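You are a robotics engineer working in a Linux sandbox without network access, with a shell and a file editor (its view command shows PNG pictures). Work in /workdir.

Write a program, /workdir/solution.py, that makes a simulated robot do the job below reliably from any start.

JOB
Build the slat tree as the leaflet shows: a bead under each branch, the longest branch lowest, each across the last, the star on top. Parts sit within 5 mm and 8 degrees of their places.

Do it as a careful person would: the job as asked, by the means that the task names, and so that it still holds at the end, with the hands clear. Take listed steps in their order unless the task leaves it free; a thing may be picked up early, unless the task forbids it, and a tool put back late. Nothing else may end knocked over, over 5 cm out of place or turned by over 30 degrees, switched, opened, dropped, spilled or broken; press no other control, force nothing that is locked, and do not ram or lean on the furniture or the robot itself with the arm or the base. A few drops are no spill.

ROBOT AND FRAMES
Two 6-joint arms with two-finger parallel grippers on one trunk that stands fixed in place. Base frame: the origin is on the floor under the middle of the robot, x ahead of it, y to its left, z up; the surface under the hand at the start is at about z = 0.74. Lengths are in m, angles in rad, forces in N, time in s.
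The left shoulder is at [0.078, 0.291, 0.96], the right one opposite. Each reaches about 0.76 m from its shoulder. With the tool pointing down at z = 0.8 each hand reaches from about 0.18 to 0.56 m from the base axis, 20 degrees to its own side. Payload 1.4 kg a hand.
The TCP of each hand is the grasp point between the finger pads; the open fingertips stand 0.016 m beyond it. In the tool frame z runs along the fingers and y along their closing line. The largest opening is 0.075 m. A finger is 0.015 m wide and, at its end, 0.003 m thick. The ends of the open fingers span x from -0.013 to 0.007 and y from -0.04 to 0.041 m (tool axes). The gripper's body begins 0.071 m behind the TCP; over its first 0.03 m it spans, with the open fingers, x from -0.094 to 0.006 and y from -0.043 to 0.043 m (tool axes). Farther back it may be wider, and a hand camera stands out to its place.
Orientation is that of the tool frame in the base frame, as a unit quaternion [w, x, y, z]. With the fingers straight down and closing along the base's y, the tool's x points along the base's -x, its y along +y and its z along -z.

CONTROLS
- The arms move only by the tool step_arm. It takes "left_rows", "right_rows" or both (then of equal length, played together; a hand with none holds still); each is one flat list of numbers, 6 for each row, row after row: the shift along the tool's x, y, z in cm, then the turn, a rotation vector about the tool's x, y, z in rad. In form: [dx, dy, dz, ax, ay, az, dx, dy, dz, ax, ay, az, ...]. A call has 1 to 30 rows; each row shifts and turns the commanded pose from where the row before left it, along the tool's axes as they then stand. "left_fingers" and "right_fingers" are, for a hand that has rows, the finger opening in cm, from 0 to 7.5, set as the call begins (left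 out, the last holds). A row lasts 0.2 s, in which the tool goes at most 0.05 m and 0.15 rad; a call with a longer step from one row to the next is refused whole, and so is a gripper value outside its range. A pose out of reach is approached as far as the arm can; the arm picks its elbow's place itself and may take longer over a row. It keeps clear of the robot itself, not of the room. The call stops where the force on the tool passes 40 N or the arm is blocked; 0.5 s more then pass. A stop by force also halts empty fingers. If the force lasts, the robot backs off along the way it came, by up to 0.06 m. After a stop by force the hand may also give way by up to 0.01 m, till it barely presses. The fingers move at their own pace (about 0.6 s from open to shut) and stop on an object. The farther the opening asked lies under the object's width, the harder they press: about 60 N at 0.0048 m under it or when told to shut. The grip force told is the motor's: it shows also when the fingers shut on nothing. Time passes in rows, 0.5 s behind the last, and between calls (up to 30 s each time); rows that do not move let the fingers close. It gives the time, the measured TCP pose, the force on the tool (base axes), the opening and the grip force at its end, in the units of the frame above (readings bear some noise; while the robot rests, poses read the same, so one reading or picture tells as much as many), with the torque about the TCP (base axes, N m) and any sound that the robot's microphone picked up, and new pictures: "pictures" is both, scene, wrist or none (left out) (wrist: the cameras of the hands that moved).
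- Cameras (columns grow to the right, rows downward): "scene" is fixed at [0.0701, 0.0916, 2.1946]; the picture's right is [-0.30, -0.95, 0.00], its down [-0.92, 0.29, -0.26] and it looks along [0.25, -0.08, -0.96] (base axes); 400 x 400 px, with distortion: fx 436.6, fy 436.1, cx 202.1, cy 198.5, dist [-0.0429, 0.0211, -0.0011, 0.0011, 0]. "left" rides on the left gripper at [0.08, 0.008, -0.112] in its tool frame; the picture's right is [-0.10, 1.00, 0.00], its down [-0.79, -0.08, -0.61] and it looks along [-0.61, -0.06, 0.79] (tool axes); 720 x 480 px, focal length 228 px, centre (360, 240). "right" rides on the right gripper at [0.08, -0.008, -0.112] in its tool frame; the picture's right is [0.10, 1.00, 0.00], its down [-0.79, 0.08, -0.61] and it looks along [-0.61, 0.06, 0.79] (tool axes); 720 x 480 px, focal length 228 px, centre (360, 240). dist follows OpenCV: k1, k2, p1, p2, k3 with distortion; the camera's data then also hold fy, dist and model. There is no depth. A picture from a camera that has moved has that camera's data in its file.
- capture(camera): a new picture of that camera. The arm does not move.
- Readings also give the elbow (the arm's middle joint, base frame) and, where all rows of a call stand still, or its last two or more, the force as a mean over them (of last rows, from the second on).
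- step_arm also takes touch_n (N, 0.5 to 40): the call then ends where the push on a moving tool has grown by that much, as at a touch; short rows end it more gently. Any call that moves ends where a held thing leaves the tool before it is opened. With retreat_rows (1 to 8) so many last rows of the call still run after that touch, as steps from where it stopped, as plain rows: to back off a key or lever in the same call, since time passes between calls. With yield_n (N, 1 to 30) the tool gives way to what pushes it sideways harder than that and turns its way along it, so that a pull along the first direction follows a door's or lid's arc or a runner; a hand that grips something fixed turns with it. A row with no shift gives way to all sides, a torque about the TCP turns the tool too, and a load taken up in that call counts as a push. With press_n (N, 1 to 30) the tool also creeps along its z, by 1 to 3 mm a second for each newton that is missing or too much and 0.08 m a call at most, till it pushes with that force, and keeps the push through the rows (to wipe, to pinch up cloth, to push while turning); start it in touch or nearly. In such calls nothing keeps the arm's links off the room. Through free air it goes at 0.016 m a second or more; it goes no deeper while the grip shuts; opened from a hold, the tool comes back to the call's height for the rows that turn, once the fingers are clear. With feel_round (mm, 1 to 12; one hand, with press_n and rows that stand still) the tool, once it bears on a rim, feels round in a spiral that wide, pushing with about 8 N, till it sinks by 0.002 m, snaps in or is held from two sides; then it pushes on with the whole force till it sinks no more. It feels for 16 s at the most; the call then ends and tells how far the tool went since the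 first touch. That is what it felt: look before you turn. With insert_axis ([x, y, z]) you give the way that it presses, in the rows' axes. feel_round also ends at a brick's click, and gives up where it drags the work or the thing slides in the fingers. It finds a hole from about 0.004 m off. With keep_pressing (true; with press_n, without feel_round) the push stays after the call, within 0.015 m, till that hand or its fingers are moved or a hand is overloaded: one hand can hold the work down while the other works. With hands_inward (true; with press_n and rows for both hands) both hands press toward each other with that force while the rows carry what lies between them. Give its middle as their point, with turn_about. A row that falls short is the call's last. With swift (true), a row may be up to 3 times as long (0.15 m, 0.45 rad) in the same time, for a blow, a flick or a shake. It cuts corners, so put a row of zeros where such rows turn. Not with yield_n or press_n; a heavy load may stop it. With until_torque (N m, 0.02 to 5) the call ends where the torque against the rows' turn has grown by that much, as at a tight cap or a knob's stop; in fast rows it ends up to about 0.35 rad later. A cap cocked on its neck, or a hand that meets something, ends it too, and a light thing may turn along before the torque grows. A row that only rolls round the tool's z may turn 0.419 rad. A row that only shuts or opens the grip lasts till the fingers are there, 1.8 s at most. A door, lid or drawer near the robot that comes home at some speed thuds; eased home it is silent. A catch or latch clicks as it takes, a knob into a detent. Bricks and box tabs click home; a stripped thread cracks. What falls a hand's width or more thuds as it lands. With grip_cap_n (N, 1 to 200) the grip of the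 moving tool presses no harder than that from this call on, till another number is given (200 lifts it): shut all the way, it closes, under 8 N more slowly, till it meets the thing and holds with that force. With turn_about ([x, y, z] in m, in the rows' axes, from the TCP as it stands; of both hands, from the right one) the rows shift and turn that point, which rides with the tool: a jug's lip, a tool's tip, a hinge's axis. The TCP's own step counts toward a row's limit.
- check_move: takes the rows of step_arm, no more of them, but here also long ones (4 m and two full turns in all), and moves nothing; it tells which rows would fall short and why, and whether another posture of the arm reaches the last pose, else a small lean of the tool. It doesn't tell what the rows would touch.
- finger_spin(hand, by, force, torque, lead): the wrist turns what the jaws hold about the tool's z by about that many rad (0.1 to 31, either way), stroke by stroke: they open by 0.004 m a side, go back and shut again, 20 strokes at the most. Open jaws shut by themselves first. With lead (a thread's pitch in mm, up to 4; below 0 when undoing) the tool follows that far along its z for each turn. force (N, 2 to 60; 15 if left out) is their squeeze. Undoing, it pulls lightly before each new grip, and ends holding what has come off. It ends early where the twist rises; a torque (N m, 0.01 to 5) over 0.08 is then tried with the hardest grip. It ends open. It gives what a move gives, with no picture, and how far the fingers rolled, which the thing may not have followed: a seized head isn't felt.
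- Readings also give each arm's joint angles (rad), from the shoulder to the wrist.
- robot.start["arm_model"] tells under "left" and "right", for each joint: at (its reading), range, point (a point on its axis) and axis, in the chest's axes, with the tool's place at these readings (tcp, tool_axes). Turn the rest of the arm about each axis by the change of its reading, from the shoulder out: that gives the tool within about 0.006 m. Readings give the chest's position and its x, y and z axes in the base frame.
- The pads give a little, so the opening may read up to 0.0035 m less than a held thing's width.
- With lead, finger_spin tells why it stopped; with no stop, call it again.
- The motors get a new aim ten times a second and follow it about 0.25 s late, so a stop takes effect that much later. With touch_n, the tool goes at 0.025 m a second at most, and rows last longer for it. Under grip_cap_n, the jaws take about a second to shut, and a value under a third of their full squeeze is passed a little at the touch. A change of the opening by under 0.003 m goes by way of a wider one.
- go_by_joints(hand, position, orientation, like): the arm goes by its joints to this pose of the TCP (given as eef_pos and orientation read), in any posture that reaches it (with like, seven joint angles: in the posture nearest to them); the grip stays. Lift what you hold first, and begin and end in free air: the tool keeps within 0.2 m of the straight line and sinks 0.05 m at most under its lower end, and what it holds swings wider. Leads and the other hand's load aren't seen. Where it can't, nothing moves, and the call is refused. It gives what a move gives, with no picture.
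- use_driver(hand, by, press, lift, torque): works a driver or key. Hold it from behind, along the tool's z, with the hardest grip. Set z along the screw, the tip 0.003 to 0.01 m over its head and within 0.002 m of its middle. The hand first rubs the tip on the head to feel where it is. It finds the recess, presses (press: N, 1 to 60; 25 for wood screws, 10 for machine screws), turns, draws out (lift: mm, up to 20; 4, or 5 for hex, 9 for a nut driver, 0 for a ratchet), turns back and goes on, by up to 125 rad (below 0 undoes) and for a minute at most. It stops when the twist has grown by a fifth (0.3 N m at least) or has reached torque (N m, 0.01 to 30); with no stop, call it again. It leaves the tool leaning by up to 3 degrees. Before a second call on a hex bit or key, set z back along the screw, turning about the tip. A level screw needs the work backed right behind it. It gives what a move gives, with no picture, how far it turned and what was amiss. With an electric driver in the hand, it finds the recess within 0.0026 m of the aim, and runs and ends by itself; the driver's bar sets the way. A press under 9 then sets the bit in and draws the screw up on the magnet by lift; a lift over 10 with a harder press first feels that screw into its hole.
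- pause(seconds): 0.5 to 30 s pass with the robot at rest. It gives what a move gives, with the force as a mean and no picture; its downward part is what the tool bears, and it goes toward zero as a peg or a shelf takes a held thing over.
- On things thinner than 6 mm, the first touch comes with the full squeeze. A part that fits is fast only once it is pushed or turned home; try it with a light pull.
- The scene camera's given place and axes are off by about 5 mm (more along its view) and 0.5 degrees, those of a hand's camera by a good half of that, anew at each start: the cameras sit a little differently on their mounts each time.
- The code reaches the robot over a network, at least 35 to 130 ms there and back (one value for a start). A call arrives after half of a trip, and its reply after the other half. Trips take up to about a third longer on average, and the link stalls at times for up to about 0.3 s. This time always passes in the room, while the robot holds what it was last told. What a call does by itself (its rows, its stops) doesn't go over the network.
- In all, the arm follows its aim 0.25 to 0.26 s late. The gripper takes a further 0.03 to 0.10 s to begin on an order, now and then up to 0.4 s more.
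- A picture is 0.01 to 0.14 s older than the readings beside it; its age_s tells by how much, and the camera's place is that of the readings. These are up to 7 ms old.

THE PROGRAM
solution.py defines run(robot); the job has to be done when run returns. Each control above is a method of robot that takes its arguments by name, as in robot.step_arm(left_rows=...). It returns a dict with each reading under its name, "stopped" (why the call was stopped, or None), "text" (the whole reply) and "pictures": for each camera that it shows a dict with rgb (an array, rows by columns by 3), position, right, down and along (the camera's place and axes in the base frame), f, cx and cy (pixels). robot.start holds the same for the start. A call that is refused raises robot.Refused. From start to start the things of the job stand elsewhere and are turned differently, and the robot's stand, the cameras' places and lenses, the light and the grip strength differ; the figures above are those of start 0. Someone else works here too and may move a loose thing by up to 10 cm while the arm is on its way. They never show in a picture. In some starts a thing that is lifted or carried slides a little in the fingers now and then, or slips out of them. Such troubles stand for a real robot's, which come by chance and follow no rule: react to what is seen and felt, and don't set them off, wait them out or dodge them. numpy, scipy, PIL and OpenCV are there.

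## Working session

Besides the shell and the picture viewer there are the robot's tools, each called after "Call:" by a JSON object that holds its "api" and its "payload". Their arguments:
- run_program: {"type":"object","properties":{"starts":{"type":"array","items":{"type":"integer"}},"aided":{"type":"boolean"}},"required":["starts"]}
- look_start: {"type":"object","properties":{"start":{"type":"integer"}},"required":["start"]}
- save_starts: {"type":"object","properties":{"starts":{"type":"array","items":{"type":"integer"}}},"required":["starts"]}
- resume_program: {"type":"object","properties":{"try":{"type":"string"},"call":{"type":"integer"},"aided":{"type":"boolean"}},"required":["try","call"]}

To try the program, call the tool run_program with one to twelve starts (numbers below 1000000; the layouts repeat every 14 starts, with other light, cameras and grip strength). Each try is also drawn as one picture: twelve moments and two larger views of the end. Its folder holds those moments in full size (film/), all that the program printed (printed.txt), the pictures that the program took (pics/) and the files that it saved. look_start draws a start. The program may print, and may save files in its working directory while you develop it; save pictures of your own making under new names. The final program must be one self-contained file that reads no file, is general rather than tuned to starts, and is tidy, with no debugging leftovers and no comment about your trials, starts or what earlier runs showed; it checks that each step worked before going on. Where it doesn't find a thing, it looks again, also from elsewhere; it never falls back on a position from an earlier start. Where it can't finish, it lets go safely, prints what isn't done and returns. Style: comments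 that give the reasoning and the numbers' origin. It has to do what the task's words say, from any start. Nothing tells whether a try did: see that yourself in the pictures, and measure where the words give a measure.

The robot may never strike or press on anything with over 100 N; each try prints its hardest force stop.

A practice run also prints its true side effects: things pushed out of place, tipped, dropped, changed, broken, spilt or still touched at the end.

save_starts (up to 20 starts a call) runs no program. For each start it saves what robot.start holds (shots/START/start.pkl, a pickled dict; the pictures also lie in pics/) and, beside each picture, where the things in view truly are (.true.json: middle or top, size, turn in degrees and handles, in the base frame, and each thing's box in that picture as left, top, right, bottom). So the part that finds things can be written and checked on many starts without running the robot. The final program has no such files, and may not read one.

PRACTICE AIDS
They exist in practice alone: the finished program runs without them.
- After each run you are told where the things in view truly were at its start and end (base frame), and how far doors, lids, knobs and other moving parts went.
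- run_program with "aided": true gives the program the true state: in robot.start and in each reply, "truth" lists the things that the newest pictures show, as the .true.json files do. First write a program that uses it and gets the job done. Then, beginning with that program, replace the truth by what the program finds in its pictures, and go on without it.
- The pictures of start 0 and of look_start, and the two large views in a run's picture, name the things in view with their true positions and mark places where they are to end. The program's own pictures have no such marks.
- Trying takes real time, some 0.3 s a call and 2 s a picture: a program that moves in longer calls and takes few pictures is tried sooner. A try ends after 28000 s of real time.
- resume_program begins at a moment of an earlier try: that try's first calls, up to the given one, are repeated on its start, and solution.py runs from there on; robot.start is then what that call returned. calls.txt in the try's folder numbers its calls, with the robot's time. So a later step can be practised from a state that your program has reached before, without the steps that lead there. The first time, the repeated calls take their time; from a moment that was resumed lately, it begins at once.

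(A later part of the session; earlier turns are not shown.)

```bash
cd /workdir; sed -n 241,480p src/h_build.py
```

```text
        swept = [piece for tool in way + [backed(way[-1], RETREAT)] for piece in arm.pieces(arm.motors_for(tool)[0])]
        mouth = seat.pose(local, seat.slide - part.shape.height / 2)[:3, 3]
        points = mouth + np.outer(np.linspace(0, 0.06, 7) if part.shape is TRUNK else np.linspace(-0.008, 0.006, 7), UP)
        hiders = hand_pieces(way[0], grip.width) + [piece for f in self.scene.fixtures for piece in f.pieces()]
        room = Room([t for t in self.scene.things if t is not part], swept + arm.pieces())
        for tool in self.viewpoints(watcher, points, hiders, room, 0.22, 25 * DEG):
            if abs(tool[:3, 1] @ way[0][:3, 1]) < 0.8:
                return self.travel(watcher, tool, OPEN)
        LOG('NO WATCH')
        return self.rest(watcher)

    def measure(self, plan, seat, above):
        """How far the held part's lower end is off its way, so far above the seat: shift, and turn in rad."""
        _, part, grip, local = plan
        arms = grip.arm, self.other(grip.arm)
        for again in (False, True):
            if again and not self.see_held(*arms):
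                raise Mishap(f"the {part.shape.name} can't be seen in the fingers")
            marks = self.fit_tree(self.look(*arms), part)
            if agreement(marks, part)[0] > 0.5:
                break
        if above > seat.slide and max(agreement(marks, p)[0] for p in (seat.base, self.tree[-1])) < 0.3:
            self.find_tree()
            raise Mishap(f"the {seat.base.shape.name} is no longer where it was")
        grip.local, goal = part.local, seat.pose(local, above)
        low = -np.sign(goal[2, 2]) * part.shape.height / 2 * UP
        shift, turn = apply(part.T, low) - apply(goal, low), rotvec(part.T[:3, :3] @ goal[:3, :3].T)
        LOG('off', above - seat.slide, shift * 1e3, turn / DEG, grip.arm.now.force)
        return shift, norm(turn[:2] if part.shape is BEAD else turn)

    def enter(self, plan, seat):
        """Line the part up by both cameras and feed its first bit; tells whether it went on."""
        _, part, grip, local = plan
        # The taper takes up 2.8 mm. Friction leaves a random 1 to 2 mm of each correction, so
        # the demand is eased from one correction to the next.
        for within in np.linspace(0.0012, 0.0024, 7):
            self.glide(grip.arm, grip.tool(seat.pose(local, seat.slide + HOVER)))
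            shift, turn = self.measure(plan, seat, seat.slide + HOVER)
            if norm(seat.base.T[:2, 2]) > 3.5 * DEG:  # twice what its play allows: something pushes the trunk
                return False
            if norm(shift[:2]) < within and turn < 2 * DEG:
                break
            self.correct(grip.arm, shift)
        # In the same posture friction leads the hand astray the same way, so an earlier miss is made up for.
        self.glide(grip.arm, shifted(grip.tool(seat.pose(local, seat.slide - ENTRY)), -grip.arm.drift), pace=0.08)
        shift, turn = self.measure(plan, seat, seat.slide - ENTRY)
        grip.arm.drift = np.clip(grip.arm.drift + shift * [1, 1, 0], -0.003, 0.003)
        return norm(shift[:2]) < 0.006 and shift[2] < 0.75 * ENTRY and turn < 8 * DEG

    def lower(self, plan, seat, drop):
        """Bring a part that has entered to where it is let go, 30 mm at a time, unless it binds.

        Its play lets the trunk's top lean by 7 mm, and the stack keeps any lean with which it
        is laid. So the part goes down the plumb line, and the trunk's lean tells the hand's miss.
        """
        _, part, grip, local = plan
        arm, start = grip.arm, seat.slide - ENTRY
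        if part.shape is BEAD:  # held lightly, it follows the trunk instead of binding on it
            self.grip(arm, SHUT, LIGHT_GRIP)
        end = -0.004 if part.shape in (TRUNK, STAR) else max(drop, seat.slide - LOWEST)  # these are pressed home with some 5 N
        if part.shape is TRUNK:  # twisted against the heavy stand it would jam; wiggled, it sinks at each reversal
            wiggle = zip(np.array([4, -4, 4, -4, 3, -2]) * DEG, np.linspace(start, end, 6))
            self.glide(arm, *(grip.tool(seat.pose(pose(rot_z(turn)) @ local, above)) for turn, above in wiggle), pace=0.15)
        top = shifted(grip.tool(seat.pose(local, start)), -seat.lean(local, start))
        for above in np.linspace(start, end, 2 + int(abs(start - end) / 0.03))[1:]:
            tool = raised(top, above - start)
            self.glide(arm, tool, pace=0.2)
            if arm.tool[2, 3] > tool[2, 3] + 0.008:
                break
            self.fit_tree(self.look(arm, self.other(arm)), part)
            LOG('down', above, (arm.tool - tool)[:3, 3] * 1e3, arm.now.force, 'miss', seat.lean(local, above)[:2] * 1e3, 'lean', seat.base.T[:2, 2] * 237)
            self.correct(arm, 1.6 * seat.lean(local, above))

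    def move_stand(self, arm):
        """If need be, slide the stand by its trunk till both ways of the branches are in easy reach."""
        plan = plan_stand(self, self.tree[0], arm)
        if plan:
            _, stand, grip, goal = plan
            self.rest(self.other(arm))
            # Going a tenth too far and back takes up the trunk's play and leaves it unloaded.
            LOG('stand to', (goal - stand.T)[:3, 3] * 1e3, (yaw_of(goal) - yaw_of(stand.T)) / DEG, threading_strain(self.arms, stand.T), plan.cost)
            try:
                self.glide(arm, grip.tool(partway(stand.T, goal, 1.1)), grip.tool(goal), pace=0.15)
            finally:
                self.scene.lay(stand.expect(arm.tool @ grip.local))
                LOG('stand moved', (arm.tool - grip.tool(goal))[:3, 3] * 1e3, arm.now.force)

    def mount(self, plan, seat):
        _, part, grip, local = plan
        arm, drop = grip.arm, seat.recall(seat.drop, grip, local)
        arm.tries += 1
        self.watch(plan, seat, drop)
        self.travel(arm, grip.tool(seat.pose(local, seat.slide + ARRIVAL)))
        self.measure(plan, seat, seat.slide + ARRIVAL)
        entered = False
        try:
            if self.enter(plan, seat):
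                entered = part.shape is not TRUNK  # that stands only once it is two thirds in
                self.lower(plan, seat, drop)
                entered = entered or self.measure(plan, seat, 0)[0][2] < STAND_DEPTH / 3
                if entered and part.shape is TRUNK:
                    self.move_stand(arm)
        except Mishap as mishap:
            print(f"{part.shape.name}: {mishap}")
        if arm.holds() and not entered:
            self.glide(arm, raised(arm.tool, HOVER + 0.003), grip.tool(seat.pose(local, seat.slide + ARRIVAL)), pace=0.1)
            raise Mishap(f"the {part.shape.name} did not go on")
        self.release(arm, grip.width + RELEASE)
        self.tree.append(seat.fill(part, local))
        self.glide(arm, backed(arm.tool, RETREAT))
        # What was seen to be on the trunk can't have left it, so it is enough that the tree still stands.
        if not (self.see_top() or (entered and self.find_tree())):
            self.lose(self.tree.pop(), seat.base.xy)
            raise Mishap(f"the {part.shape.name} is not on its seat")
        LOG('STANDS', len(self.tree), self.tree[1].T[:2, 2] * 237)

    # The job

    def step(self):
        """Do the next thing that the leaflet's next part needs."""
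        for arm in self.arms:
            if arm.held:
                return self.deliver(arm, self.seat())
        places, self.scene.lost_at = self.scene.lost_at, []
        self.search(len(self.scene.parts) + len(places), places)
        if not self.tree:
            return self.begin()
        seat = self.seat()
        parts = sorted((p for p in self.scene.all(seat.shape) if p not in self.tree), key=lambda p: norm(p.xy - seat.base.xy))
        if not parts:
            self.scene.lost_at.append(seat.base.xy)
            raise Mishap(f"no {seat.shape.name} is to be seen")
        # A bead close behind the stand comes first: later on, the branches would bar the way to it.
        for some in ([p for p in parts if norm(p.xy - seat.base.xy - [0.12, 0]) < 0.09], parts):
            plan = (cheapest(plan_mount(self, p, p.T, seat) for p in some)
                    or first(plan_shift(self, p, p.T, seat) for p in some))
            if plan:
                LOG('take', plan.part.shape.name, plan.grip.arm.name, lean_of(plan.grip.tool(plan.part.T)) / DEG, plan.cost)
                return self.take(plan)
        plan = first(planner(self, p) for planner in (plan_shove, plan_drag, plan_turn) for p in parts)
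        if plan:
            LOG('push', plan.part.shape.name, plan.grip.arm.name)
            return self.push(plan)
        return self.make_room(parts[0])

    def begin(self):
        """Look for what the survey has missed, and take the stand for the tree's foot."""
        self.search(len(KIT))
        self.tree = self.scene.all(STAND)
        if not self.tree:
            raise Mishap("no stand is to be seen")
        self.see_stand()

    def make_room(self, part):
        """For a part that no hand gets at: a fresh look first, then its neighbours are put aside, the nearest first."""
        near = [p for p in self.scene.parts if p not in [part, *self.tree, *self.cleared] and norm(p.xy - part.xy) < 0.25]
        for other in sorted(near, key=lambda p: norm(p.xy - part.xy)) if part.shape in self.hemmed_in else ():
            plan = plan_shift(self, other, other.T, None)
            if plan:
                LOG('clear', other.shape.name)
                self.cleared.append(other)
                return self.take(plan)
            plan = plan_drag(self, other)
            if plan:
                LOG('push', 'neighbour')
                return self.push(plan)
        self.hemmed_in.add(part.shape)
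        self.lose(part, part.xy)
        raise Mishap(f"no hand gets at the {part.shape.name}")

    def deliver(self, arm, seat):
        """Mount what a hand holds, or put it down: for a better grip, or because its turn has not come."""
        part, seen = arm.held, self.see_held(arm)
        grip, due = arm.taken.slid(part.local), part.shape is seat.shape
        if part.shape is TRUNK and arm.tries:
            self.see_stand()
        plan = due and seen and arm.tries < 4 and plan_mount(self, part, part.T, seat, grip)
        if plan:
            LOG('mount', part.shape.name, plan.cost)
            return self.mount(plan, seat)
        plan = plan_put(self, arm, seat if due else None)
        if not plan:
            raise Mishap(f"there is no place to put the {part.shape.name} down")
        LOG('put', part.shape.name, plan.cost)
        return self.put(plan)

    def build(self):
        self.survey()
        mishaps = 0
        for _ in range(MAX_STEPS):
            if len(self.tree) < len(KIT) and mishaps < MAX_MISHAPS:
                try:
                    self.step()
                except (Mishap, self.robot.Refused) as mishap:
                    print(f"Trying again: {mishap}")
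                    LOG('MISHAP', mishap)
                    mishaps += 1

    def let_go(self, arm):
        """Put down what a hand still holds: at a free place or, failing that, as low as it gets under its rest."""
        def free(tool):
            pieces = arm.pieces(arm.motors_for(tool)[0])
            return strain(arm, tool) < math.inf and lowest(pieces) > TABLE_Z + TRAY_FLOOR and room.clear(pieces, 0.002)

        room = self.room()
        for _ in range(3):
            plan = arm.holds() and plan_put(self, arm)
            if plan:
                with suppress(Mishap):
                    self.put(plan)
        if arm.holds():
            with suppress(Mishap):
                self.rest(arm)
            with suppress(Mishap):
                self.glide(arm, arm.tool, *takewhile(free, between(arm.tool, raised(arm.tool, -0.4), 0.004)))
            self.release(arm, arm.taken.width + RELEASE)
        arm.held = None

    def finish(self):
        """Take both hands clear, empty."""
        for arm in sorted(self.arms, key=lambda arm: not arm.held):
            try:
                self.let_go(arm)
                self.rest(arm)
            except (Mishap, self.robot.Refused) as mishap:
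                print(f"The {arm.name} arm stays where it is: {mishap}")


def run(robot):
    builder = Builder(robot)
    try:
        builder.build()
    except Exception as error:  # whatever it is, the hands still have to let go and get clear
        print(f"Giving up: {error!r}")
        LOG(__import__('traceback').format_exc())
    builder.finish()
    left = [shape.name for shape in KIT[len(builder.tree):]]
    print("Not mounted: " + ", ".join(left) if left else "The tree is built.")
```

```bash
cd /workdir; cat src/f_move.py; cat dev/ed.py; python3 -c "import pyflakes" ; python3 -c "import pycodestyle"
```

```text
# ---------------------------------------------------------------- moving

FRICTION_LAG = np.array([1.1, 4.2, 2.5, 11, 9.5, 10]) / 1000  # rad by which each motor trails its aim
LEAD = FRICTION_LAG + [BACKLASH, 0, 0, 0, 0, 0]
ROW_SHIFT, ROW_TURN = 0.04, 0.12  # four fifths of what a row may go
REARMOST = 0.1  # the hand stays ahead of the shoulders: what is behind them was not surveyed
BEARING = 7.5  # N upward; on the way down, friction alone reads as up to 6 N
# Hand poses (x, y, z, yaw toward the middle, lean) that show the whole table and turn every
# joint widely. They stay over the tallest loose part and short of the leaflet.
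SURVEY = ((0.30, 0.17, 0.98, 0, 0), (0.37, 0.25, 0.99, 0, 10), (0.29, 0.42, 0.97, 0, 0),
          (0.47, 0.45, 1.00, 20, 20), (0.48, 0.30, 0.97, 70, 5), (0.45, 0.14, 1.00, 80, 40),
          (0.50, 0.15, 1.00, 0, 40), (0.45, 0.14, 0.88, 35, 30), (0.50, 0.33, 0.90, 0, 20),
          (0.36, 0.42, 0.91, -70, 15), (0.26, 0.28, 0.95, 80, 0))


class Room:
    """The obstacles about an arm."""

    def __init__(self, things, pieces=()):
        pieces = [piece for thing in things for piece in thing.pieces()] + list(pieces)
        self.solids = [(solid, inv(T), apply(T, solid.dots)) for solid, T in pieces]
        self.low = np.array([dots.min(0) for _, _, dots in self.solids])
        self.high = np.array([dots.max(0) for _, _, dots in self.solids])

    def clearance(self, pieces, enough=0.02, stop=0.0):
        """The pieces' least distance from the obstacles, as far as it lies between stop and enough."""
        least = enough
        for solid, T in pieces:
            dots = apply(T, solid.dots)
            gaps = np.maximum(self.low - dots.max(0), dots.min(0) - self.high).max(1)
            for k in np.flatnonzero(gaps < least):
                other, back, its_dots = self.solids[k]
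                least = min(least, other.clearance(apply(back, dots)), solid.clearance(apply(inv(T), its_dots)))
                if least < stop:
                    return least
        return least

    def clear(self, pieces, margin):
        return self.clearance(pieces, margin, margin) >= margin


def lowest(pieces):
    return min((solid.corners @ T[2, :3]).min() + T[2, 3] for solid, T in pieces)


def apart(a, b):
    """About how far the hand goes between two postures: each joint's turn times its usual lever."""
    return norm((b - a) * [0.55, 0.45, 0.4, 0.25, 0.2, 0.12])


def joint_line(a, b):
    """Postures from a (left out) to b, the hand going about 12 mm from one to the next."""
    return list(np.linspace(a, b, 2 + int(apart(a, b) / 0.012))[1:])


def route(arm, goal, room, berth):
    """The corners of a way to a posture that gives everything a berth (less near its ends), or None.

    From both ends, straight legs are tried toward random postures till they meet.
    """
    def free(q):
        margin = min(berth, *(gap + 0.12 * apart(q, end) for end, gap in ends))
        pieces, tool = arm.pieces(q), arm.frames(q)[-1]
        return (lowest(pieces) > TABLE_Z + TRAY_FLOOR + margin and apart(arm.solve(tool)[0], q) < 1e-3
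                and tool[0, 3] > REARMOST and arm.body_room(q) > tightest and room.clear(pieces, margin))

    def grow(ways, to):
        way = min(ways, key=lambda way: apart(way[-1], to) + 0.05 * len(way))
        line = joint_line(way[-1], to)
        steps = list(takewhile(free, line))
        if len(steps) < len(line):
            steps = steps[:-2]
        ways.append(way + steps[-1:])
        return ways[-1]

    start, random = arm.now.q, np.random.default_rng(0)
    ends = [(q, min(room.clearance(arm.pieces(q), stop=-1), lowest(arm.pieces(q)) - TABLE_Z - TRAY_FLOOR) - 0.003)
            for q in (start, goal)]
    tightest = min(0, arm.body_room(start), arm.body_room(goal)) - 0.002
    sides = [[start]], [[goal]]
    for n, spread in enumerate(np.linspace(0, 1, 200) ** 0.5 if room.clear(arm.pieces(goal), 0) else ()):
        via = start + (goal - start) * random.uniform() + 0.7 * spread * (random.normal(size=6) - [0, 1, 0, 0, 0, 0])
        here = grow(sides[n % 2], via.clip(arm.limits[:, 0] + 0.02, arm.limits[:, 1] - 0.02))
        there = grow(sides[1 - n % 2], here[-1])
        if apart(here[-1], there[-1]) < 1e-6:
            rest, corners = (here + there[-2::-1])[::-1 if n % 2 else 1], []
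            while len(rest) > 1:  # leave out needless corners
                rest = rest[next(k for k in range(len(rest) - 1, 0, -1)
                                 if k == 1 or all(map(free, joint_line(rest[0], rest[k])))):]
                corners.append(rest[0])
            return corners
    return None


class Rig:
    """Moves both arms by their true, calibrated poses, and takes their pictures."""

    def __init__(self, robot):
        self.robot, self.scene = robot, Scene()
        self.arms = [Arm(name, robot.start) for name in ("left", "right")]

    def other(self, arm):
        return self.arms[arm is self.arms[0]]

    def read(self, reply):
        for arm in self.arms:
            arm.now = Posture(arm, reply, arm.now)
            arm.now.lag = arm.solve(arm.aim)[0] - arm.now.q

    def play(self, ways, fingers=None, **options):
        """One call through these postures for each arm. Each joint is aimed ahead by its friction and backlash."""
        aims = {arm: arm.aim for arm in ways}
        for arm, way in ways.items():
            rows, last = [], arm.now.q
            for q in way:
                arm.heading, last = np.clip(arm.heading + (q - last) / (FRICTION_LAG / 2 + 0.001), -1, 1), q
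                aim = shifted(arm.frames(q + LEAD * arm.heading)[-1], arm.trim)
                step, aims[arm] = inv(aims[arm]) @ aim, aim
                arm.trim *= math.exp(-norm(step[:3, 3]) / 0.25)  # 0.25 m away, it says little
                rows += np.r_[100 * step[:3, 3], rotvec(step[:3, :3])].tolist()
            options[arm.name + "_rows"] = rows or [0.0] * (6 if fingers is None else 24)
            if fingers is not None:
                options[arm.name + "_fingers"] = 100 * min(fingers, OPEN)
        reply = self.robot.step_arm(**options)
        for arm in ways:
            arm.aim = aims[arm]
        self.read(reply)
        LOG('HEARD', reply.get('heard')) if reply.get('heard') else 0
        if reply["stopped"] or any(norm(arm.aim - arm.now.read) > 0.12 or norm((arm.aim - arm.now.read)[:3, 3]) > 0.025
                                   for arm in ways):
            for arm in ways:
                self.hold_still(arm)
            raise arm.mishap(arm.true_frames(last)[-1], reply["stopped"] or "fell short of its way")
        return reply

    def hold_still(self, arm):
        """At the start or after a stop, only a move to a stated pose tells what is commanded: the one where the tool is."""
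        arm.aim, arm.trim = arm.now.read, np.zeros(3)
        x, y, z, w = Rotation.from_matrix(arm.aim[:3, :3]).as_quat()
        self.read(self.robot.go_by_joints(hand=arm.name, position=arm.aim[:3, 3].tolist(),
                                          orientation=[w, x, y, z], like=np.insert(arm.now.q, 2, 0).tolist()))

    def relax(self, arm):
        """Where the tool rests farther off its aim than friction explains, as after a load, aim where it is."""
        off = inv(arm.aim) @ arm.now.read
        if norm(off[:3, 3]) > 0.009 or norm(rotvec(off[:3, :3])) > 0.03:
            self.hold_still(arm)

    def grip(self, arm, opening, force=200):
        self.play({arm: []}, opening, grip_cap_n=force)

    def release(self, arm, opening):
        """Open the fingers, anew if a stop halts them."""
        arm.held = None
        for _ in range(3):
            with suppress(Mishap):
                self.grip(arm, opening)
                break
        self.relax(arm)

    def follow(self, ways, pace=1.0, fingers=None):
        """Go along finely spaced postures, starting and ending gently."""
        courses = {}
        for arm, way in ways.items():
            way = np.array([arm.now.q, *way])
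            tools = [arm.frames(q)[-1] for q in way]
            rows = [max(norm(B[:3, 3] - A[:3, 3]) / ROW_SHIFT, norm(B[:3, :3] - A[:3, :3]) / 2 ** 0.5 / ROW_TURN) + 1e-9
                    for A, B in zip(tools, tools[1:])]
            courses[arm] = way, np.r_[0, np.cumsum(rows)] / pace
        longest = max(rows[-1] for _, rows in courses.values())
        calls = math.ceil(longest / 26)
        count = math.ceil(longest / calls) + min(4, math.ceil(2 * longest))
        speeds = np.minimum(np.minimum(np.arange(count) + 1, np.arange(count)[::-1] + 0.5), 4)
        for call in range(calls):
            shares = (call + np.cumsum(speeds) / speeds.sum()) / calls
            self.play({arm: np.array([np.interp(shares * rows[-1], rows, joint) for joint in way.T]).T
                       for arm, (way, rows) in courses.items()}, fingers)

    def glide(self, arm, *tools, pace=0.25):
        """Move the tool along straight lines through these poses."""
        way = [arm.motors_for(T) for A, B in zip((arm.tool, *tools), tools) for T in between(A, B, 0.005)]
        if way[-1][1] < 0:
            raise arm.mishap(tools[-1], "can't reach a pose")
        self.follow({arm: [q for q, leeway in way if leeway >= 0]}, pace)

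    def correct(self, arm, miss):
        """Learn from a miss in free air: half of it is a steady offset, the rest is chance."""
        arm.trim = np.clip(arm.trim - miss / 2, -0.009, 0.009)

    def settle(self, arm, tool):
        """Take up what friction and sag leave, till the pads are within 1.7 mm of their place and bear on nothing."""
        for left in range(4, -1, -1):
            miss, bears = apply(arm.tool, PAD) - apply(tool, PAD), arm.now.force[2] > BEARING
            LOG('settle', miss * 1e3, arm.now.force)
            if not bears and norm(miss) < (0.0017 if left else 0.004):
                return
            if bears:
                tool = raised(tool, 0.0015)
            else:
                self.correct(arm, miss)
            # Where corrections overshoot to and fro, coming from above again gives friction one known way.
            self.glide(arm, raised(tool, 0.008 * (left < 3 and not bears)), tool)
        raise arm.mishap(tool, "is held up")

    def room(self, *left_out, more=()):
        left_out = [*left_out, *(arm.held for arm in self.arms)]
        return Room([thing for thing in self.scene.things if thing not in left_out], more)

    def travel(self, arm, tool, fingers=math.nan, may_ask=True):
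        """Go to a pose through free air, round whatever is in the way; the other arm may be asked to leave."""
        self.relax(arm)
        if fingers < arm.now.opening - 0.001:  # the way is gone with the narrower opening
            self.grip(arm, fingers)
        for berth, pace, ask in ((0.025, 1, False), (0.012, 0.4, False), (0.012, 0.4, may_ask)):
            if ask:
                self.rest(self.other(arm), may_ask=False)
            corners = route(arm, arm.motors_for(tool)[0], self.room(more=self.other(arm).pieces()), berth)
            if corners:
                break
        else:
            raise arm.mishap(tool, "has no free way")
        for q in corners:
            self.follow({arm: joint_line(arm.now.q, q)}, pace * (0.7 if arm.held else 1.0))
        if fingers > arm.now.opening + 0.001:
            self.grip(arm, fingers)

    def rest(self, arm, may_ask=True):
        self.travel(arm, pose(hand_axes(0, 15 * DEG), [0.3, 0.42 * arm.side, 0.98]), may_ask=may_ask)

    def arrive(self, arm, way, fingers=math.nan):
        """Travel to the first of these poses; if the other arm is near any of them, it goes to its rest first."""
        room = Room([], self.other(arm).pieces())
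        if not all(room.clear(arm.pieces(arm.motors_for(T)[0]), 0.04) for T in way):
            self.rest(self.other(arm))
        self.travel(arm, way[0], fingers)

    def look(self, *arms):
        """A view from each of these hands, at rest."""
        reply = self.play({arm: [] for arm in arms}, pictures="wrist")
        views = [View(arm, reply["pictures"][arm.name], self.other(arm)) for arm in arms]
        for view in views:
            if view.arm.held:
                view.arm.held.parent = view
        return views

    def viewpoints(self, arm, points, hiders, room, distance, slope):
        """Free hand poses that show the points, nearest to that distance and downward slope first."""
        target, options = points.mean(0), []
        for yaw, farther, steeper, up in product(np.arange(-180, 180, 20) * DEG, (0, 0.05, 0.12, 0.2),
                                                 np.array([0, -12, 15]) * DEG, np.array([15, 32, 48]) * DEG):
            # "up" is the target's angle from the fingers' direction; the fingertips are at 30 degrees.
            R = hand_axes(yaw, math.pi / 2 - slope - steeper - up)
            eye = target - (distance + farther) * (rot_z(yaw) @ rot_y(slope + steeper))[:, 0]
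            tool = pose(R, eye - R @ arm.mount[:3, 3])
            q, spare = arm.motors_for(tool)
            if spare > 0.08 and tool[0, 3] > REARMOST + 0.02:
                options.append((8 * farther + 2 * abs(steeper) + 0.3 * norm(q - arm.now.q), q, tool, eye))
        for _, q, tool, eye in sorted(options, key=lambda option: option[0]):
            pieces, hand = arm.pieces(q) + finger_pieces(tool, arm.widest()), hand_pieces(tool, arm.widest(), False)
            if (lowest(pieces) > TABLE_Z + 0.03 and unhidden(eye, points, hiders + hand).mean() > 0.8
                    and room.clear(pieces, 0.03)):
                yield tool

    def survey(self):
        views = [View(arm, self.robot.start["pictures"][arm.name], self.other(arm)) for arm in self.arms]
        for arm in self.arms:
            self.hold_still(arm)
        for n, (x, y, z, yaw, lean) in enumerate(SURVEY):
            goals = {arm: pose(hand_axes(-arm.side * yaw * DEG, lean * DEG), [x, arm.side * y, z]) for arm in self.arms}
            # Open and nearly shut fingers hide different parts of the table.
            self.follow({arm: joint_line(arm.now.q, arm.motors_for(T)[0]) for arm, T in goals.items()},
                        fingers=OPEN if n % 3 == 1 else 0.01)
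            views += self.look(*self.arms)
        self.scene.chart(views, self.arms)


def sub(f,*pairs):
    import glob
    f=f if '/' in f else glob.glob(f'/workdir/src/{f}_*.py')[0];s=open(f).read()
    for a,b in zip(pairs[::2],pairs[1::2]):
        if isinstance(a,tuple):
            i=s.index(a[0]);j=s.index(a[1],i) if a[1] else len(s);s=s[:i]+b+s[j:]
        else:
            assert a in s,a
            s=s.replace(a,b)
    open(f,'w').write(s)Traceback (most recent call last):
  File "<string>", line 1, in <module>
    import pyflakes
ModuleNotFoundError: No module named 'pyflakes'
Traceback (most recent call last):
  File "<string>", line 1, in <module>
    import pycodestyle
ModuleNotFoundError: No module named 'pycodestyle'
```

```bash
cd /workdir; cat src/g_plan.py
```

```text
# ---------------------------------------------------------------- planning

PAD = np.array([-0.002, 0, 0.008])  # the middle of the pads' last 15 mm, in tool axes
FLOOR_GAP = 0.002  # under the fingertips at a grip
LIFT = 0.016  # straight up from the table: clears a tray's rim
ARRIVAL, HOVER = 0.02, 0.007  # between a part and the tip or hole, when it arrives and when it is lined up
RELEASE, RETREAT = 0.012, 0.045  # how far the fingers open, and then draw back, at the tree
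MAX_DROP = 0.072  # a part may slide down the trunk's last bit: from under a hand's width it lands softly
LEANS = np.array([-40, -28, -15, 0, 15, 28, 36, 42, 47, 52, 58, 61, 64]) * DEG
LEAST_GAIN = 0.008  # in reach, for a push to be worth while: twice its usual miss
USUAL_LEAN, OFF_HOLE = 45 * DEG, 0.028  # held so, a branch keeps the trunk clear of the gripper's body


def pinches(shape, T):
    """Where two fingers can hold a part: middle, closing line (its own axes) and width."""
    x, y, z = np.eye(3)
    if shape is BEAD:
        level = math.atan2(T[2, 0], -T[2, 1])
        turns = np.arange(0, 180, 15) * DEG if abs(T[2, 2]) > 0.97 else [level]
        return [(0 * z, rot_z(turn) @ x, BEAD_WIDTH) for turn in turns]
    if shape is STAR:  # on its faces, clear of the socket, or on its two side points, if need be from corner to corner
        lines = [rot_z(skew * DEG) @ x for skew in (0, -10, 10, -18, 18)]
        return [(0.008 * z, y, STAR_WIDTH)] + [(0.011 * z, line, abs(line) @ [0.055, STAR_WIDTH, 0]) for line in lines]
    if shape is TRUNK:
        return [(along * z, line, TRUNK_WIDTH) for along in np.linspace(-0.04, 0.04, 5) for line in (x, y)]
    end = shape.length / 2 - BRANCH_POINT - 0.006
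    return [(side * along * x, y, BRANCH_WIDTH) for along in {min(end, OFF_HOLE), min(end, 0.05), end} for side in (-1, 1)]


def symmetries(shape):
    """The turns that leave a part looking the same."""
    flips = [np.eye(3)] if shape is STAR else [np.eye(3), rot_x(math.pi)]
    return [pose(rot_z(turn) @ flip) for flip in flips for turn in np.arange(0, 6.28, shape.period or 15 * DEG)]


def raised(T, by):
    return shifted(T, by * UP)


def backed(tool, by):
    return shifted(tool, -by * tool[:3, 2])


def lean_of(tool):
    return math.atan2(-tool[2, 0], -tool[2, 2])


def strain(arm, *tools):
    """A cost that grows as these poses near the arm's limits (infinite beyond them) or poses that have failed."""
    cost = 0
    for tool in tools:
        room = arm.motors_for(tool)[1]
        if room < 0.025:
            return math.inf
        failures = sum(norm((tool - T) * [0.1, 0.1, 0.1, 1]) < 0.025 for T in arm.failed)  # 25 mm or 10 degrees
        cost = max(cost, 0.08 / room + 0.3 * failures)
    return cost


class Grip:
    """A way for an arm to hold a part; local is the part's pose in tool axes."""

    def __init__(self, arm, shape, local, width, cost=0.0):
        self.arm, self.shape, self.local, self.width, self.cost = arm, shape, local, width, cost

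    def tool(self, T):
        return T @ inv(self.local)

    def slid(self, local):
        return Grip(self.arm, self.shape, local, self.width)

    def closed(self, T):
        """The grip that has come about with the tool where it is: the pads have squared and centred the part."""
        spin = math.remainder(math.atan2(self.local[1, 1], self.local[1, 0]), math.pi / 2)  # a bead's axes may lie any way
        R = self.local[:3, :3] @ rot_z(spin if self.shape is BEAD else 0)
        return self.slid(pose(R, (inv(self.arm.tool) @ T)[:3, 3] * [1, 0, 1]))

    def rise(self, T):
        """How much higher the fingers have to be to clear what the part lies on; infinite if the camera is too low."""
        tool, floor = self.tool(T), apply(T, self.shape.corners)[:, 2].min()
        rise = max(0, floor + FLOOR_GAP - lowest(finger_pieces(tool, self.width + 0.01)))
        return rise if lowest(body_pieces(tool)) + rise > TABLE_Z + TRAY_FLOOR + 0.004 else math.inf

    def squeeze(self, opening):
        """A cost for fingers that pass the part closely."""
        return 40 * max(0, self.width + 0.02 - opening)

    def approach(self, T):
        """The tool's poses on its way to the part, the grip last."""
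        tool = raised(self.tool(T), min(self.rise(T), 0.004))
        return [backed(raised(tool, LIFT), 0.04 if self.shape is STAR else 0.025), raised(tool, LIFT), tool]

    def opening(self, T, room):
        """The widest opening with which the hand gets at the part past its neighbours, or None."""
        way = self.approach(T)
        if (strain(self.arm, *way) < math.inf and room.clear(self.arm.links(way[-1]), 0.015)
                and room.clear(finger_pieces(way[-1], self.width), 0.0015)  # or they would pinch a tray's rim too
                and all(room.clear(body_pieces(tool), 0.006) for tool in way[::-1])):
            for spare in (0.022, 0.015, 0.009):
                opening = min(self.width + spare, OPEN)
                if all(room.clear(finger_pieces(tool, opening), margin)
                       for tool, margin in zip(way[::-1], (spare / 6, spare / 6, 0.006))):
                    return opening
        return None

    def can_leave(self, tool, room):
        """Whether the hand has room to open at this pose in the tree, and to draw back."""
        rest = body_pieces(tool) + hand_pieces(backed(tool, RETREAT), self.width + RELEASE) + self.arm.links(tool)
        return (room.clear(finger_pieces(tool, self.width + RELEASE), 0.0005)
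                and room.clear(rest, 0.004) and lowest(rest) > TABLE_Z + 0.01)


def grips(arms, shape, T):
    """All grips on a part at this pose that are in reach and keep the hand off the floor."""
    found = []
    for (middle, line, width), sign in product(pinches(shape, T), (-1, 1)):
        across = sign * T[:3, :3] @ line
        if abs(across[2]) > 0.5:
            continue
        level = rot_z(math.atan2(-across[0], across[1])) @ rot_x(math.asin(across[2]))
        unsure = 10 * (norm(middle) + width) + 10 * abs(line[0] * line[1]) * (shape is STAR)  # off centre, wide or askew
        for lean in LEANS:
            R = level @ hand_axes(0, lean)
            tool = pose(R, apply(T, middle) - R @ PAD)
            costs = {arm: strain(arm, tool) for arm in arms}
            rise = Grip(None, shape, inv(tool) @ T, width).rise(T) if min(costs.values()) < math.inf else math.inf
            if rise < 0.008:  # half of the pads' length
                found += [Grip(arm, shape, inv(raised(tool, rise)) @ T, width, cost + unsure)
                          for arm, cost in costs.items() if cost < math.inf]
    return found


class Seat:
    """A part's place in the tree: its poses there, and how far it slides along the trunk to get there."""

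    def __init__(self, base, shape, height, slide, turns):
        self.base, self.shape, self.slide = base, shape, slide
        self.locals = [pose(rot_z(turn), height * UP) @ S for turn in turns for S in symmetries(shape)]
        self.known = {}

    def pose(self, local, above=0.0):
        return self.base.T @ raised(local, above)

    def lean(self, local, above):
        """How far that pose is off the plumb line through the stand's hole."""
        foot = apply(self.base.T, (STAND_DEPTH - self.base.shape.height) / 2 * UP)
        return (self.pose(local, above)[:3, 3] - foot) * [1, 1, 0]

    def fill(self, part, local):
        """Let a part ride on the seat's base. Trunk and holes have about 0.6 mm of play, which allows some 2 degrees."""
        play = [0.02, 0.02, 0.02, 0.002, 0.002, 0.001] if self.shape is TRUNK else [0.015, 0.015, 0.03, 4e-4, 4e-4, 7e-4]
        part.parent = self.base
        return part.expect(pose(rot_z(yaw_of(local)), local[:3, 3]), play)

    def recall(self, method, grip, local, *more):
        """Many grips end in the same hand pose; each of these is worked out only once."""
        key = method, grip.arm, *grip.tool(local).round(3).flat
            self.known[key] = method(grip, local, *more)

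    def strain(self, grip, local):
        """The cost of reaching the seat with this grip; infinite where it can't."""
        high, low = (grip.tool(self.pose(local, above)) for above in (self.slide + ARRIVAL, 0))
        between_fingers = self.shape.kind == "branch" and grip.local[2, 3] < PAD[2]
        if between_fingers or low[2, 2] > 0.3 or lean_of(low) < 0:
            return math.inf
        return strain(grip.arm, high, low, backed(low, RETREAT))

    def drop(self, grip, local, room):
        """How far above the seat the hand has to let go; infinite where that is too far."""
        reached = math.inf
        for above in np.linspace(self.slide + HOVER, 0, 2 + int(self.slide / 0.008)):
            if not grip.can_leave(grip.tool(self.pose(local, above)), room):
                break
            reached = above
        allowed = 0 if self.shape in (TRUNK, STAR) else min(max(self.slide - 0.025, 0), MAX_DROP)
        return reached if reached <= allowed else math.inf


Plan = namedtuple("Plan", "cost part grip goal")


def cheapest(plans):
    return min(filter(None, plans), key=lambda plan: plan.cost, default=None)


def first(plans):
    return next(filter(None, plans), None)


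def plan_mount(rig, part, T, seat, held=None):
    """The best way to take the part from pose T into the tree, or None; the goal is its pose on the seat's base."""
    room = rig.room(part)
    options = []
    for grip, local in product([held] if held else grips(rig.arms, part.shape, T), seat.locals):
        cost = seat.recall(seat.strain, grip, local)
        if cost < (2.0 if held else 1.0):  # leaves some degrees for lining up
            options.append((grip.cost + cost + abs(lean_of(grip.tool(seat.pose(local))) - USUAL_LEAN), grip, local))
    openings, best = {held: OPEN}, Plan(math.inf, part, None, None)
    for cost, grip, local in sorted(options, key=lambda option: option[0]):
        if cost > best.cost - 0.2:
            break
        if openings.get(grip, True):
            cost += 3 * seat.recall(seat.drop, grip, local, room)
            if cost < best.cost and grip not in openings:
                openings[grip] = grip.opening(T, room)
            if openings.get(grip):
                best = cheapest([best, Plan(cost + grip.squeeze(openings[grip]), part, grip, local)])
    return best if best.grip else None


def threading_strain(arms, T):
    """The cost of bringing branches in the usual grip, both ways round, over the trunk of a stand at this pose."""
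    tip = apply(T, (STAND_HEIGHT / 2 - STAND_DEPTH + TRUNK_LENGTH + ARRIVAL + BRANCH_HEIGHT) * UP)
    yaws = yaw_of(T) + np.arange(4) * math.pi / 2
    tools = [pose(hand_axes(yaw, USUAL_LEAN), tip - (OFF_HOLE + PAD[2]) * rot_z(yaw)[:, 0]) for yaw in yaws]
    return max(min(strain(arm, tool) for arm, tool in product(arms, tools[way::2])) for way in (0, 1))


def plan_stand(rig, stand, arm):
    """Where branches would be hard to thread: a turn and shift of the stand, by the trunk in this hand; or None."""
    T, room = stand.T, rig.room(stand)
    grip, gap = Grip(arm, STAND, inv(arm.tool) @ T, TRUNK_WIDTH), room.clearance(stand.pieces()) - 0.002
    worth, options = threading_strain(rig.arms, T) - 0.2, []
    for turn, x, y in product(np.linspace(-48, 48, 9) * DEG, np.linspace(-0.1, 0, 6), np.linspace(-0.06, 0.06, 7)):
        goal, effort = pose(rot_z(turn) @ T[:3, :3], T[:3, 3] + [x, y, 0]), 0.4 * abs(turn) + 6 * math.hypot(x, y)
        if effort < worth:
            options.append(Plan(effort + threading_strain(rig.arms, goal), stand, grip, goal))
    return first(plan for plan in sorted(options, key=lambda plan: plan.cost) if plan.cost < worth and all(
        strain(arm, grip.tool(S), backed(grip.tool(S), RETREAT)) < 1 and grip.can_leave(grip.tool(S), room)
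        and room.clear(STAND.pieces(S), gap) for S in between(T, plan.goal, 0.015)))


def open_grips(arms, shape, T, room):
    """The grips that get past the neighbours, each with its cost, about the cheapest first."""
    for grip in sorted(grips(arms, shape, T), key=lambda grip: grip.cost):
        opening = grip.opening(T, room)
        if opening:
            yield grip, grip.cost + grip.squeeze(opening)


def free_poses(rig, part, due):
    """Poses to put a part down in, with either side up: random ones clear of the other things, at last where it lay."""
    scene, shape, random = rig.scene, part.shape, np.random.default_rng(0)
    stand = scene.all(STAND)[0]
    rooms = rig.room(part), rig.room(part, stand)
    flips = [S for S in symmetries(shape) if S[0, 0] > 0.999]
    for n in range(3000):
        # On the stand's rim a bead lies high enough for a flat grip, which takes it all down the trunk.
        high = due and shape is BEAD and n % 2
        xy = stand.xy + 0.044 * rot_z(random.uniform(0, 6.28))[:2, 0] if high else random.uniform((0.25, -0.5), (0.62, 0.5))
        T = lying(shape, n % 2 if shape is STAR else 0, random.uniform(0, 6.28), xy, scene.floor(xy, shape))
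        if scene.on_table(xy) and rooms[high].clear(shape.pieces(T), 0.015):
            yield [T @ S for S in flips]
    yield [T for T in part.lay_at if part.parent and rooms[0].clear(shape.core.pieces(T), 0)]


def plan_shift(rig, part, T, seat, held=None):
    """The best way to put the part down at a goal from which either hand can mount it (if there is a seat), or None."""
    def put_downs():
        for goals in free_poses(rig, part, bool(seat)) if takes else ():
            options = [Plan(cost + strain(grip.arm, grip.tool(goal)) + norm(goal[:2, 3] - T[:2, 3]), part, grip, goal)
                       for (grip, cost), goal in product(takes, goals) if grip.tool(goal)[2, 2] < 0]
            for plan in sorted(options, key=lambda plan: plan.cost)[:3]:
                opening = plan.grip.rise(plan.goal) < 0.004 and plan.grip.opening(plan.goal, room)
                if opening:
                    yield plan._replace(cost=plan.cost + plan.grip.squeeze(opening))
                    break

    room = rig.room(part)
    takes = [(held, 0)] if held else list(islice(open_grips(rig.arms, part.shape, T, room), 24))
    if not seat:
        return first(put_downs())
    pairs = ((plan, plan_mount(rig, part, plan.goal, seat)) for plan in islice(put_downs(), 80))
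    return cheapest(islice((plan._replace(cost=plan.cost + onward.cost) for plan, onward in pairs if onward), 6))


def plan_put(rig, arm, seat=None):
    """A way to put down what a hand holds; if the part has slid so that there is none, one for the grip as it was taken."""
    part = arm.held
    return first(plan_shift(rig, part, part.T, goal, grip)
                 for grip in (arm.taken.slid(part.local), arm.taken) for goal in dict.fromkeys([seat, None]))


def perch(tool):
    """Where the fingertips wait before and after a push."""
    return backed(raised(tool, HOVER), ARRIVAL)


def tips(arms, shape, T, point, sink):
    """Poses, as grips, that set a corner of the shut fingertips at a point, or into a hole there; the best first."""
    found = []
    for yaw, lean, roll in product(np.arange(0, 360, 15) * DEG, np.arange(25, 61, 5) * DEG, np.arange(0, 360, 20) * DEG):
        R = hand_axes(yaw, lean) @ rot_z(roll)
        corner, *sides = FINGER_LINE[[3, 1, 4] if R[2, 0] < 0 else [4, 3, 5]] * [1, 0, 1] @ R.T
        slope = min((side - corner)[2] / norm(side - corner) for side in sides)
        if slope > 0.33:
            tool = pose(R, point - corner - sink * 0.007 * slope * UP)  # in a hole it sinks by about 7 mm times this sine
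            found += [Grip(arm, shape, inv(tool) @ T, 0, strain(arm, tool, perch(tool)) - 3 * slope) for arm in arms]
    return sorted((tip for tip in found if tip.cost < math.inf), key=lambda tip: tip.cost)


def passable(tip, way, room, margin=0.002):
    """A part's poses on a way, as far as the shut hand can follow them, and come and leave there."""
    def free(T):
        return all(strain(tip.arm, tool) < math.inf and lowest(body_pieces(tool)) > TABLE_Z + 0.014
                   and room.clear(finger_pieces(tool, SHUT), margin)
                   and room.clear(body_pieces(tool) + tip.arm.links(tool), 0.006)
                   for tool in (tip.tool(T), perch(tip.tool(T))))

    return list(takewhile(free, way))


def drag_gap(shape, T, room):
    """The distance that a pushed part's core keeps from other things: 8 mm, or less if it starts near them."""
    return np.clip(room.clearance(shape.core.pieces(T)) - 0.002, 0, 0.008)


def drag_way(rig, shape, T, room, longest=0.6):
    """The poses on the best free way over the table to a place where the part can be gripped."""
    gap = drag_gap(shape, T, room)
    queue, tried, best = [(0, [(0, 0)])], set(), []
    while queue and queue[0][0] < longest:
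        length, cells = heapq.heappop(queue)
        if cells[-1] not in tried:
            tried.add(cells[-1])
            way = [shifted(T, rot_z(yaw_of(T)) @ [*cell, 0] * 0.012) for cell in cells]
            if length and not (rig.scene.on_table(way[-1][:2, 3], 0) and room.clear(shape.core.pieces(way[-1]), gap)):
                continue
            for _, cost in islice(open_grips(rig.arms, shape, way[-1], room), 3 * (length > 0.02)):
                if length + 0.1 * max(0, cost - 1.1) < longest:  # an easy grip is worth some centimetres more
                    longest, best = length + 0.1 * max(0, cost - 1.1), way
            for step in product((-1, 0, 1), repeat=2):
                heapq.heappush(queue, (length + 0.012 * norm(step), cells + [tuple(np.add(cells[-1], step))]))
    return best


def half_of(shape, T):
    """From a slat's middle to one of its ends; zero for other parts."""
    return T[:3, 2] * TRUNK_LENGTH / 2 if shape is TRUNK else T[:3, 0] * shape.length / 2


def remoteness(arms, shape, T):
    """How far from its shoulder a wrist has to be for a grip: on a slat, it is 0.1 m beyond an end."""
    half = half_of(shape, T)
    wrists = T[:3, 3] + np.outer((-1, 1), half + 0.1 * half / max(norm(half), 0.01))
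    return cdist(wrists[:, :2], [arm.foot[:2] for arm in arms]).min()


def nearer_way(rig, shape, T, room):
    """The poses on the straight way that brings a part nearest to a grip, and leaves it room to swing."""
    def free(S):
        return rig.scene.on_table(S[:2, 3], 0) and room.clear(shape.pieces(S), gap)

    gap = max(room.clearance(shape.pieces(T), 0.025) - 0.002, 0)
    lines = [[T, *takewhile(free, between(T, shifted(T, pull), 0.012))] for pull in circle(0.15, 0)]
    ways = [line[:n + 1] for line in lines for n in range(len(line))]
    return min(ways, key=lambda way: remoteness(rig.arms, shape, way[-1]) + LEAST_GAIN * (len(way) > 1))


def plan_drag(rig, part, find_way=drag_way):
    """For a part that no hand can grip: a pull by its hole toward a better place (the goal is its way), or None."""
    shape, T, room = part.shape, part.T, rig.room(part)
    hooks = tips(rig.arms, shape, T, T[:3, 3] + shape.height / 2 * UP, True) if shape.rims and abs(T[2, 2]) > 0.7 else []
    margins = 0.002, -0.001  # if need be, the fingers use the millimetre by which a rim is taken too thick
    hooks = [hook for hook in hooks if passable(hook, [T], room, margins[-1])]
    way = find_way(rig, shape, T, room)[:22] if hooks else []  # over 0.25 m, it turns by a few degrees only
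    best = Plan(0, part, None, [T])
    for margin, hook in product(margins, hooks):
        if passable(hook, way[len(best.goal):][:1], room, margin):
            best = max(best, Plan(hook.cost, part, hook, passable(hook, way, room, margin)), key=lambda plan: len(plan.goal))
    return best if best.grip else None


def plan_push(rig, part, spot, ahead, shift):
    """A push that comes at a slat's side along ahead and shifts this spot on its middle line, or None."""
    T, room, itself = part.T, rig.room(part), Room([part])
    for behind in (0.014, 0.02, 0.026):  # a leaning finger meets the top edge some 10 mm before its tip would
        way = [T] + between(T, shifted(T, shift + (behind - 0.01) * ahead), 0.012)
        for tip in tips(rig.arms, part.shape, T, spot - (part.shape.width / 2 + behind) * ahead, False):
            if itself.clear(hand_pieces(tip.tool(T), SHUT), 0.002) and len(passable(tip, way, room)) == len(way):
                return Plan(tip.cost, part, tip, way)
    return None


def plan_turn(rig, part):
    """For a long part that can't be dragged either: a push at one end that swings it to a better place, or None."""
    shape, T, room = part.shape, part.T, rig.room(part)
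    half, gap = half_of(shape, T), drag_gap(shape, T, room)
    least, nearest = remoteness(rig.arms, shape, T) - LEAST_GAIN, None
    for angle, end in product(np.array([35, -35, 25, -25, 15, -15]) * DEG, (half, -half) if half.any() else ()):
        # Pushed three quarters of the way out, a slat turns about a point halfway out on its other side.
        spot, pivot = T[:3, 3] + 0.75 * end, T[:3, 3] - 0.5 * end
        swings = [pose(rot_z(share * angle), pivot) @ pose(p=-pivot) for share in np.linspace(0.2, 1, 5)]
        if all(room.clear(shape.core.pieces(S @ T), gap) for S in swings):
            plan = plan_push(rig, part, spot, np.sign(angle) * np.cross(UP, end) / norm(end), apply(swings[-1], spot) - spot)
            if plan and drag_way(rig, shape, swings[-1] @ T, room, 0.1):
                return plan
            if plan and remoteness(rig.arms, shape, swings[-1] @ T) < least:
                least, nearest = remoteness(rig.arms, shape, swings[-1] @ T), plan
    return nearest or plan_drag(rig, part, nearer_way)  # at the edge of reach it takes several small steps


def plan_shove(rig, part):
    """For a part on its side: a push near its top toward free room, which also lays a branch or bead flat; or None."""
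    shape, T, room = part.shape, part.T, rig.room(part)
    turns = {BEAD: (0, 180, 30, 210, -30, 150), STAR: range(0, 360, 30), TRUNK: ()}.get(shape, (0, 180))
    size = shape.height if shape is STAR else shape.width
    sides = [rot_z(yaw_of(T) + turn * DEG)[:, 1] for turn in turns if abs(T[2, 2]) < 0.7]
    sides.sort(key=lambda side: -room.clearance(shape.pieces(shifted(T, 0.025 * side))))
    spots = (T[:3, 3] + shape.width / 4 * UP + (0.75 * shape.width - size / 2) * side for side in sides)
    return first(plan_push(rig, part, spot, side, 0.75 * size * side) for spot, side in zip(spots, sides))
```

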